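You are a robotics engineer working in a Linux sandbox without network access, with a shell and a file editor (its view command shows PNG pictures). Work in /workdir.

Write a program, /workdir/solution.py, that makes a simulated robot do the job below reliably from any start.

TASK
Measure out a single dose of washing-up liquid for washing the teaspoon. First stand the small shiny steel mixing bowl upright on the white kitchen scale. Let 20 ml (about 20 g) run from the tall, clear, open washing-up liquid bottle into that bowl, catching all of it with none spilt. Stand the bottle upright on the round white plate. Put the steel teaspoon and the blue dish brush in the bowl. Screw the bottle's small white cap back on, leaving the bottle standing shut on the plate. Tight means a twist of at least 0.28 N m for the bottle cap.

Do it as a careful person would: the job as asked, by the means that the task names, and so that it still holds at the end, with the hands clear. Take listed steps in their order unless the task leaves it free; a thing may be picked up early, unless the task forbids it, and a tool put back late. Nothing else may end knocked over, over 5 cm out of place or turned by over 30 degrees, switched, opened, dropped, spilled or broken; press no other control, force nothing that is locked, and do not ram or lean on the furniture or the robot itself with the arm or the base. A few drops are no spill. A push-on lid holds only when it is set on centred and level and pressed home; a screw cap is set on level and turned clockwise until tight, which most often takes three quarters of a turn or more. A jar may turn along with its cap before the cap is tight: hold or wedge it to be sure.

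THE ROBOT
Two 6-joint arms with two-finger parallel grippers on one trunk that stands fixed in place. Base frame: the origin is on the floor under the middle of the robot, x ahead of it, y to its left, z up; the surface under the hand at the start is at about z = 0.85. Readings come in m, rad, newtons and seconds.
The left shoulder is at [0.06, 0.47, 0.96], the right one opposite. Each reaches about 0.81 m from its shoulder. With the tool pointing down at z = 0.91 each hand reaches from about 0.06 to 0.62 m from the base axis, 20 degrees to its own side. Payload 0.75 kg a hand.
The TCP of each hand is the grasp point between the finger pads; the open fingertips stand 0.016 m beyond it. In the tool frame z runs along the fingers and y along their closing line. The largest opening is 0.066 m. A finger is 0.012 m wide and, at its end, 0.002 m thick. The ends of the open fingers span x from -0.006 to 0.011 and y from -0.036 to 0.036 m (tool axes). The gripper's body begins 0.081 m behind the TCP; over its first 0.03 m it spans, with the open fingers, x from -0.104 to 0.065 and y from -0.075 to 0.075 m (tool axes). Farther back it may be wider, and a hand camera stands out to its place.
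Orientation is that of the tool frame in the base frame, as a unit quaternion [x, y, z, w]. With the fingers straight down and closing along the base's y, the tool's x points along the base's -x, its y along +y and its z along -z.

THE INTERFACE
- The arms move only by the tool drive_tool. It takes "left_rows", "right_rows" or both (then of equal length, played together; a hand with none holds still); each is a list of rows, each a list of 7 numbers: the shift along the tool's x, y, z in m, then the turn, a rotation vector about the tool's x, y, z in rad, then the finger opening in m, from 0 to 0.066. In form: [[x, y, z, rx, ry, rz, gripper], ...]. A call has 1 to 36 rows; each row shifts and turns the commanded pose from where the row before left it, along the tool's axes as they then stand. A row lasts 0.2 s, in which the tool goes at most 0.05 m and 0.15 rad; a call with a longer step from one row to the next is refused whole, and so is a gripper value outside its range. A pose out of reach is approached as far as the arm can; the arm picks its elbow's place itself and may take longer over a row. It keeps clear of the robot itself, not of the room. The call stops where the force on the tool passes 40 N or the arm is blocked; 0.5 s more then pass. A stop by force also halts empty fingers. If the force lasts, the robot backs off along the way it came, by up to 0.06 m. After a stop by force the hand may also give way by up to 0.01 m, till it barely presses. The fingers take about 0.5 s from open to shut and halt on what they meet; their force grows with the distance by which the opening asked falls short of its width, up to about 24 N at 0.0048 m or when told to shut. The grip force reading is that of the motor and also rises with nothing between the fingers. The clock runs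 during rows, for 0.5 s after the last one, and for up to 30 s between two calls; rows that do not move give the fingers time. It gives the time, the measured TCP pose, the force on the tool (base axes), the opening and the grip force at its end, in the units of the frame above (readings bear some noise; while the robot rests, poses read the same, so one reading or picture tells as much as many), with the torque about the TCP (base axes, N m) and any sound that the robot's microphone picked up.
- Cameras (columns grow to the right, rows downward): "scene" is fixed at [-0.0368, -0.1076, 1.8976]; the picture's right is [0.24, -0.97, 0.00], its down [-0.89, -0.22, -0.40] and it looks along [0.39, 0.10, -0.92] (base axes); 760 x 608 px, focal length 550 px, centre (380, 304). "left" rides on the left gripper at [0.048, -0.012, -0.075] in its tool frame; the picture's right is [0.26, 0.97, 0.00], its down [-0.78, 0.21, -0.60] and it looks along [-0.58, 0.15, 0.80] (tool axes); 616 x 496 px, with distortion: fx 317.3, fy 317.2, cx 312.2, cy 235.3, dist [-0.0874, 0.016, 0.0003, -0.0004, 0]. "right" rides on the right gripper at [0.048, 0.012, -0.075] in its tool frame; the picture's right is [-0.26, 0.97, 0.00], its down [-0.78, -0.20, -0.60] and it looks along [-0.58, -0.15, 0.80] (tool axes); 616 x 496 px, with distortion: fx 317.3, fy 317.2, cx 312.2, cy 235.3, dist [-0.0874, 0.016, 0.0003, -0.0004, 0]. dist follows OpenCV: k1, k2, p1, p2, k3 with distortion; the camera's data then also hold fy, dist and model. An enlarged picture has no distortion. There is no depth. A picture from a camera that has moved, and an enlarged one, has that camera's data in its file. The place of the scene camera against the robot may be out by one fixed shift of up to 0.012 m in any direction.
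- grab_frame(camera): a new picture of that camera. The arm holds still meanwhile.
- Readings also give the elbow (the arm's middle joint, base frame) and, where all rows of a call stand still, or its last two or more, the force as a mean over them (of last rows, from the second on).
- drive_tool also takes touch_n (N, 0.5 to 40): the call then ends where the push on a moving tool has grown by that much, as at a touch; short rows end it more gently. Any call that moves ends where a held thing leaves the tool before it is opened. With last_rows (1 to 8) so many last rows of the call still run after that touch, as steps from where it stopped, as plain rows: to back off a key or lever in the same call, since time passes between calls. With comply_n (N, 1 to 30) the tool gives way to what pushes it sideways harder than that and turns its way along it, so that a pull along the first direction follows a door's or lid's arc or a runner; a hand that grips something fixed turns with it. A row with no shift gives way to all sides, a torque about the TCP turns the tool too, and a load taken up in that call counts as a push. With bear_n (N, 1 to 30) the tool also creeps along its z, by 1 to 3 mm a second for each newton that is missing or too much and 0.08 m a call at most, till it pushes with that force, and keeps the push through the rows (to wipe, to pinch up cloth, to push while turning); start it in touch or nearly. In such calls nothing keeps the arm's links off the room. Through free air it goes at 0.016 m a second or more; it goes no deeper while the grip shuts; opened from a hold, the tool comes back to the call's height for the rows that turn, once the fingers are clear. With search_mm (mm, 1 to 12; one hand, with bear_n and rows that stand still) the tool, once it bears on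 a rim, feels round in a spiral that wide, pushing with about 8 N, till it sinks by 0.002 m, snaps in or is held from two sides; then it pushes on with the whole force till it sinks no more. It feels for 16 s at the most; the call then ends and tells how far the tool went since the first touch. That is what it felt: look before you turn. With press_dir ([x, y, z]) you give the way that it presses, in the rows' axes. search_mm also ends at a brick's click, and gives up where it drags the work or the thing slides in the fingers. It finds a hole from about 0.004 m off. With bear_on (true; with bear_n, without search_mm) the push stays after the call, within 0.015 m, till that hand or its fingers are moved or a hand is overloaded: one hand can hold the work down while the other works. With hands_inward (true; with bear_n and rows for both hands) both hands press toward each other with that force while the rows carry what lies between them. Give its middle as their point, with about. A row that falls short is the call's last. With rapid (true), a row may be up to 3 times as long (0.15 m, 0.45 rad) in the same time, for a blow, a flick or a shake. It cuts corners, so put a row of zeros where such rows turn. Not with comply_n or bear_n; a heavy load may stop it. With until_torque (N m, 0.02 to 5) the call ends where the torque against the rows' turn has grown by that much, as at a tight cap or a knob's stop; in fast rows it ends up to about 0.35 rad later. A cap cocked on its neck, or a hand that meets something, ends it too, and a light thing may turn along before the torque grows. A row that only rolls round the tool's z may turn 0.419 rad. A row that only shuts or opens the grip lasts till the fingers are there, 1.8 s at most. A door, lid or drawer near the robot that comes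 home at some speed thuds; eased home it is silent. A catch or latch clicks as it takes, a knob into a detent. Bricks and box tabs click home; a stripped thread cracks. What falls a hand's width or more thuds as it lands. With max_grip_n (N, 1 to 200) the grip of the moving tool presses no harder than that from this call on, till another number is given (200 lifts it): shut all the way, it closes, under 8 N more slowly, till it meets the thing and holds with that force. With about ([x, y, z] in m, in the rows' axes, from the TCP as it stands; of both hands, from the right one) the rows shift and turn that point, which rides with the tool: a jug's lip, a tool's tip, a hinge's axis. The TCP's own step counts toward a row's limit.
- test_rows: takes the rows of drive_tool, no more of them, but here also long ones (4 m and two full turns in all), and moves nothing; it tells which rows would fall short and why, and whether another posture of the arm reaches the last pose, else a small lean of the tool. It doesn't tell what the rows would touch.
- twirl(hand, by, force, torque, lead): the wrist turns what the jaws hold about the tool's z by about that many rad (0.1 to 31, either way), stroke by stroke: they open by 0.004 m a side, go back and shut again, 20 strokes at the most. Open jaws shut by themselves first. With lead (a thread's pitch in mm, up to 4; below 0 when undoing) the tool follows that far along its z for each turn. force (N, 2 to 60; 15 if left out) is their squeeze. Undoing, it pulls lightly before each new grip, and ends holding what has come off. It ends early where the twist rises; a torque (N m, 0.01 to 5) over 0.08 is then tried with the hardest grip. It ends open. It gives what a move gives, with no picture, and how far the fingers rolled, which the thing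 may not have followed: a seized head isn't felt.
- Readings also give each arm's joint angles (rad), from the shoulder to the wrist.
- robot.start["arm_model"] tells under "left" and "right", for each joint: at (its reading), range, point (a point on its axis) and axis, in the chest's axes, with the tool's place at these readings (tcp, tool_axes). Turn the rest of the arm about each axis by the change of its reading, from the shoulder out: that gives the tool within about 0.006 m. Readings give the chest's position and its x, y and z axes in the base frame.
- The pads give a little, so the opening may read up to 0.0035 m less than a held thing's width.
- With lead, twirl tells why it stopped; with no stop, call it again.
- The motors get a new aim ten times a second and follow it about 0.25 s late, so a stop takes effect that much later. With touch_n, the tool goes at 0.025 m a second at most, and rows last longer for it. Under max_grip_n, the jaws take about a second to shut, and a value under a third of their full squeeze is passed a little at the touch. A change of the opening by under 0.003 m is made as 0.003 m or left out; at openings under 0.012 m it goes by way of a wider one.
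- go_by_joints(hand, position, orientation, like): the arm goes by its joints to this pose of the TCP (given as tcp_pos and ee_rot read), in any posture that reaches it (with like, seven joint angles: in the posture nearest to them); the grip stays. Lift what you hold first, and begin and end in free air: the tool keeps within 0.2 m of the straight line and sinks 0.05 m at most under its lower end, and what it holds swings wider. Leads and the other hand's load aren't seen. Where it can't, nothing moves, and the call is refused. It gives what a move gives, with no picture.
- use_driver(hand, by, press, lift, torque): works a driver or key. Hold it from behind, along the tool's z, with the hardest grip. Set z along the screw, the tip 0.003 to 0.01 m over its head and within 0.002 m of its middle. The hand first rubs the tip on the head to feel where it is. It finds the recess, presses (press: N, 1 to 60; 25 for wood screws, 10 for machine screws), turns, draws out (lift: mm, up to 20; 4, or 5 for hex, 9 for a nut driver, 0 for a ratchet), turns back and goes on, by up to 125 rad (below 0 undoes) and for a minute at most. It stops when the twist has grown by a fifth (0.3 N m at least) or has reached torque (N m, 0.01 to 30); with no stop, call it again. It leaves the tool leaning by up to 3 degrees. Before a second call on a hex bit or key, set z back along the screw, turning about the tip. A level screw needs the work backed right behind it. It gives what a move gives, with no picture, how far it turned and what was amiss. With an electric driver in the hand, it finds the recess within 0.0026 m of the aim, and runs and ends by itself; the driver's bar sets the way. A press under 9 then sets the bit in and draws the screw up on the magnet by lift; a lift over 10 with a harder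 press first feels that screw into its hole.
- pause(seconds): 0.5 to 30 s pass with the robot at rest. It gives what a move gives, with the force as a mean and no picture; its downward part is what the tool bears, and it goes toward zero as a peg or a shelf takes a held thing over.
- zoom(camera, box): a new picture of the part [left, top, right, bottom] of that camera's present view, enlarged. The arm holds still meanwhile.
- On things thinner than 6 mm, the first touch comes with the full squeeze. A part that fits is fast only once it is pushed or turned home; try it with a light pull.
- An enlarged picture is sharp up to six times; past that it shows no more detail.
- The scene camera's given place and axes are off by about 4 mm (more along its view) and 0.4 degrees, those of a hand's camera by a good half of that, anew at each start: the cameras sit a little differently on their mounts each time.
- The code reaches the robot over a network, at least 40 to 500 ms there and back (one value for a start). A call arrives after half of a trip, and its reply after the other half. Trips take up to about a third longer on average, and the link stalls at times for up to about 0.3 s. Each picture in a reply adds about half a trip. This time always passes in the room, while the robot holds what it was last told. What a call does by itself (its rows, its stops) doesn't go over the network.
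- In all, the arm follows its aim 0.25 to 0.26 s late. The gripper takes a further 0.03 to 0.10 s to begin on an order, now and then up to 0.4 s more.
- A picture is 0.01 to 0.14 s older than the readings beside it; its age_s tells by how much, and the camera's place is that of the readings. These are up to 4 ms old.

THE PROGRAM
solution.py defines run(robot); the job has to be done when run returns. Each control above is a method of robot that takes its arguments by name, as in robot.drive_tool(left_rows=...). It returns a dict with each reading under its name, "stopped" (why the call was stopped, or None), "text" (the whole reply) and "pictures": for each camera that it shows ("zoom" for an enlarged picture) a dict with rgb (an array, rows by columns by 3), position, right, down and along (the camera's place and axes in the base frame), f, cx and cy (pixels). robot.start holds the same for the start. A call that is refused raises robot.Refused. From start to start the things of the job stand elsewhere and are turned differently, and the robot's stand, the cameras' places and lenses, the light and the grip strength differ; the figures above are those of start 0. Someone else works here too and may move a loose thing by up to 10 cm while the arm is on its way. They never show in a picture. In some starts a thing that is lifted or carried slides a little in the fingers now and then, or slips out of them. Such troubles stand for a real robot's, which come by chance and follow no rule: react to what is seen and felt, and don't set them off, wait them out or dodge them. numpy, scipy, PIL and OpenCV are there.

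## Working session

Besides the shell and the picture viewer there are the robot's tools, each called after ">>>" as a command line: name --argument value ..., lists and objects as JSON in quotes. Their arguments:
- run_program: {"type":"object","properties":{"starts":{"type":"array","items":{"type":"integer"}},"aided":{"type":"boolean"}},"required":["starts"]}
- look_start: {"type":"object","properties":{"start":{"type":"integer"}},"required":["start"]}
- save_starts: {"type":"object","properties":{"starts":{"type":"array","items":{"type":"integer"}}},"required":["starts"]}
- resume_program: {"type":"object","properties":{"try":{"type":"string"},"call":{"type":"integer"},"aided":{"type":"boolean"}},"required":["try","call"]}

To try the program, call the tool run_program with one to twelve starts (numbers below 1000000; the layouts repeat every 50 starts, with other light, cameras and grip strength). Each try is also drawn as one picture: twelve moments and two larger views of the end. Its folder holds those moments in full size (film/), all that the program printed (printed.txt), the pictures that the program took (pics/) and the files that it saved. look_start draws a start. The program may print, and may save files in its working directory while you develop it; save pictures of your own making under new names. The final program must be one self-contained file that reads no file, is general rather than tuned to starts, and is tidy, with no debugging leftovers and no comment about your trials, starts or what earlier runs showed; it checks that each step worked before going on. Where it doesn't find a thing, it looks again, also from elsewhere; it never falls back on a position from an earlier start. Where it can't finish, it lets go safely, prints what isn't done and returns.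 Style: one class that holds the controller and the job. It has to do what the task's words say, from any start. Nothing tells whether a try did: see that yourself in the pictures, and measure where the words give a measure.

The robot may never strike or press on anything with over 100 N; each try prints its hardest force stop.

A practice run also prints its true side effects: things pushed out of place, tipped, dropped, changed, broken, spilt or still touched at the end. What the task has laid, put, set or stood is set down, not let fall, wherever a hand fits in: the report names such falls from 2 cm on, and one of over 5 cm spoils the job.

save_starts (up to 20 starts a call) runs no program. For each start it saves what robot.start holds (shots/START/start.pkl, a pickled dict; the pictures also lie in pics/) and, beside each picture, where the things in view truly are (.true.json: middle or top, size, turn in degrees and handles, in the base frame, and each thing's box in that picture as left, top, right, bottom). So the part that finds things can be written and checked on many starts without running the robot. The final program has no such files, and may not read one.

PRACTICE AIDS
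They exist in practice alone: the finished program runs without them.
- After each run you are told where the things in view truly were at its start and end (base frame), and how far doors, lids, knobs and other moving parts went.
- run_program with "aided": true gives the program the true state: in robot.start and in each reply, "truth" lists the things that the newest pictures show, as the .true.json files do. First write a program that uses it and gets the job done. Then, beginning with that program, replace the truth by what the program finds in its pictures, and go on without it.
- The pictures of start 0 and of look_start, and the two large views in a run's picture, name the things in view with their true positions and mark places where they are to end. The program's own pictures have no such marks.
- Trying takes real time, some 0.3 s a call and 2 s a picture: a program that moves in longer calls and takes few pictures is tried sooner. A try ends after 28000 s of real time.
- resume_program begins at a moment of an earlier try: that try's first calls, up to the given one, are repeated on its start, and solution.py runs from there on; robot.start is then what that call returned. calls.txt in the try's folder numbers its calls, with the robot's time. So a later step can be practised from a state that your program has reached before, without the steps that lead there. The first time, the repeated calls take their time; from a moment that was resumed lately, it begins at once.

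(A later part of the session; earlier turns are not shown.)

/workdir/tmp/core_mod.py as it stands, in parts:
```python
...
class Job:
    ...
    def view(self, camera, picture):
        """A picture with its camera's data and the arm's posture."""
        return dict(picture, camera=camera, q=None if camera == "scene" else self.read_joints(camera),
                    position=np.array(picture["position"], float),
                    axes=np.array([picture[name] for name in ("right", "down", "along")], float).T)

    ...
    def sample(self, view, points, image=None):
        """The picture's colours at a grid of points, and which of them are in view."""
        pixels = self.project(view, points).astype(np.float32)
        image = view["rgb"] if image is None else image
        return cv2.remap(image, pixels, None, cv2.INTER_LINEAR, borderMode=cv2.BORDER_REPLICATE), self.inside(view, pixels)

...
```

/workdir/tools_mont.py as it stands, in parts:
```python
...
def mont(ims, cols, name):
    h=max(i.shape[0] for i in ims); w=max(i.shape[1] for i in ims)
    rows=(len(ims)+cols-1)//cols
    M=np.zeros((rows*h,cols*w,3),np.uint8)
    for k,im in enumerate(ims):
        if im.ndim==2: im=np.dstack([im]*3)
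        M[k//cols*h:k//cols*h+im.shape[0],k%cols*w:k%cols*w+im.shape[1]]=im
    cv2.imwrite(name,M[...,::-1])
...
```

View /workdir/tmp/m.png

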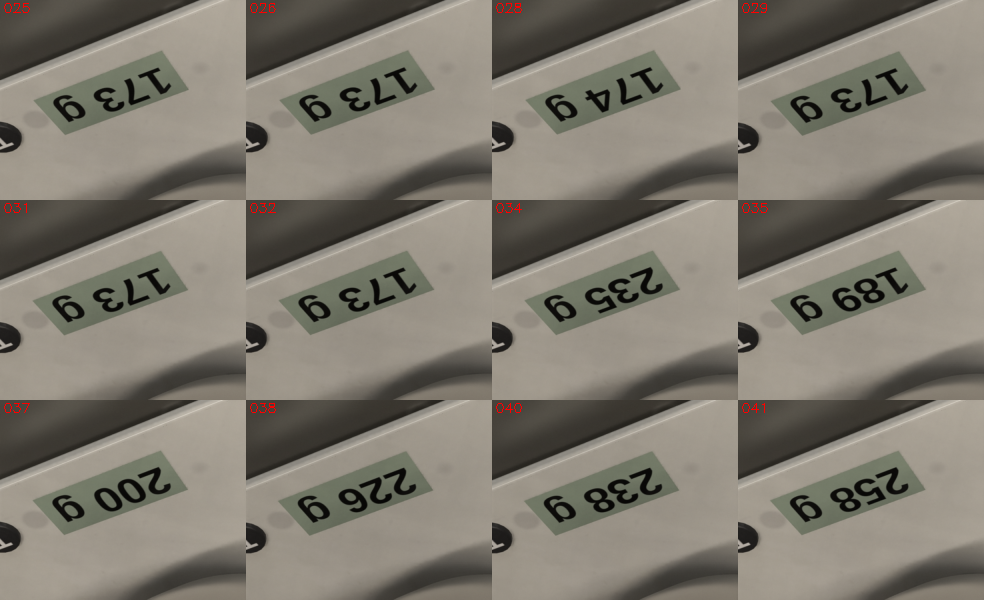

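```bash
cd /workdir && cat > tmp/t5.py <<'E'
from dev.off import *
s=job(22)
fs=sorted(glob.glob('runs/006_start22/*zleft*.pkl'))[-12:]
lab=[173,173,174,173,173,173,235,189,200,226,238,258]
G={}; ims=[]
for f,l in zip(fs,lab):
    d=P(f); s.reading.update(d); v=s.view('left',d['pictures']['zoom'])
    c=np.array([0.618-0.104,0.12,0.868]); r,cc=np.mgrid[-150:150,-250:250]*0.0002
    im,seen=s.sample(v,c+np.stack([-r,-cc,0*r],-1)); ims.append(im)
    g=im.mean(-1); ink=(g<0.42*np.median(g)).astype(np.uint8)
    n,labs,st,ce=cv2.connectedComponentsWithStats(ink)
    ks=[k for k in np.argsort(st[:,0]) if k and 45<st[k,3]<90 and st[k,2]<70 and abs(ce[k,1]-150)<70]
    if l in(173,235,200): print(l,[st[k,:4].tolist() for k in ks])
    for k,ch in zip(ks,str(l)):
        x,y,w,h=st[k,:4]; G.setdefault(ch,[]).append(cv2.resize((labs[y:y+h,x:x+w]==k).astype(np.float32),(5,8),interpolation=cv2.INTER_AREA))
T=np.array([np.mean(G[str(k)],0) for k in range(10)]); Q=np.rint(T*9).astype(int)
print([''.join(map(str,q.ravel())) for q in Q])
D=np.sqrt(((Q[:,None]-Q[None])**2).mean((2,3)))/9; print(D.round(2)); print([max(np.sqrt(((g-Q[k]/9)**2).mean()) for g in G[str(k)]).round(2) for k in range(10)])
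mont([ims[0],ims[6],ims[7],ims[9]],2,'tmp/m.png')
E
./py tmp/t5.py
```

```text
173 [[156, 133, 48, 67], [210, 129, 48, 68], [266, 127, 50, 68], [353, 137, 52, 73]]
173 [[155, 134, 47, 68], [208, 131, 48, 68], [264, 128, 50, 69], [351, 139, 52, 73]]
173 [[155, 135, 48, 67], [209, 131, 48, 68], [265, 128, 50, 69], [352, 139, 52, 73]]
173 [[155, 135, 47, 67], [209, 131, 48, 68], [264, 129, 51, 68], [351, 139, 52, 73]]
173 [[155, 134, 47, 68], [209, 131, 47, 68], [264, 128, 51, 69], [351, 139, 52, 73]]
235 [[153, 134, 48, 68], [208, 131, 50, 68], [266, 128, 50, 68], [352, 139, 52, 72]]
200 [[153, 134, 49, 67], [210, 131, 48, 68], [266, 128, 48, 68], [352, 138, 52, 73]]
['1797167276940589404994049850586828517961', '1692087920329200292002920019201394388877', '2798277287310670039302950295007833498877', '1798277286210660178101585110498727828972', '0059001990055911819154191967984449300191', '5889476210752208999443068000498627738971', '0698258264841109799397068850495827717971', '7789944367001930057001930049100670007600', '2798277176850663878158376940498606838982', '1797177286940588506949879011485628528971']
[[0.   0.63 0.49 0.4  0.53 0.39 0.29 0.6  0.3  0.26]
 [0.63 0.   0.44 0.5  0.59 0.54 0.58 0.46 0.57 0.57]
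 [0.49 0.44 0.   0.34 0.57 0.52 0.51 0.39 0.42 0.44]
 [0.4  0.5  0.34 0.   0.51 0.36 0.39 0.45 0.29 0.35]
 [0.53 0.59 0.57 0.51 0.   0.55 0.5  0.57 0.49 0.56]
 [0.39 0.54 0.52 0.36 0.55 0.   0.27 0.57 0.32 0.37]
 [0.29 0.58 0.51 0.39 0.5  0.27 0.   0.6  0.24 0.36]
 [0.6  0.46 0.39 0.45 0.57 0.57 0.6  0.   0.56 0.55]
 [0.3  0.57 0.42 0.29 0.49 0.32 0.24 0.56 0.   0.31]
 [0.26 0.57 0.44 0.35 0.56 0.37 0.36 0.55 0.31 0.  ]]
[np.float64(0.03), np.float64(0.05), np.float64(0.04), np.float64(0.05), np.float64(0.02), np.float64(0.03), np.float64(0.03), np.float64(0.04), np.float64(0.04), np.float64(0.03)]
```

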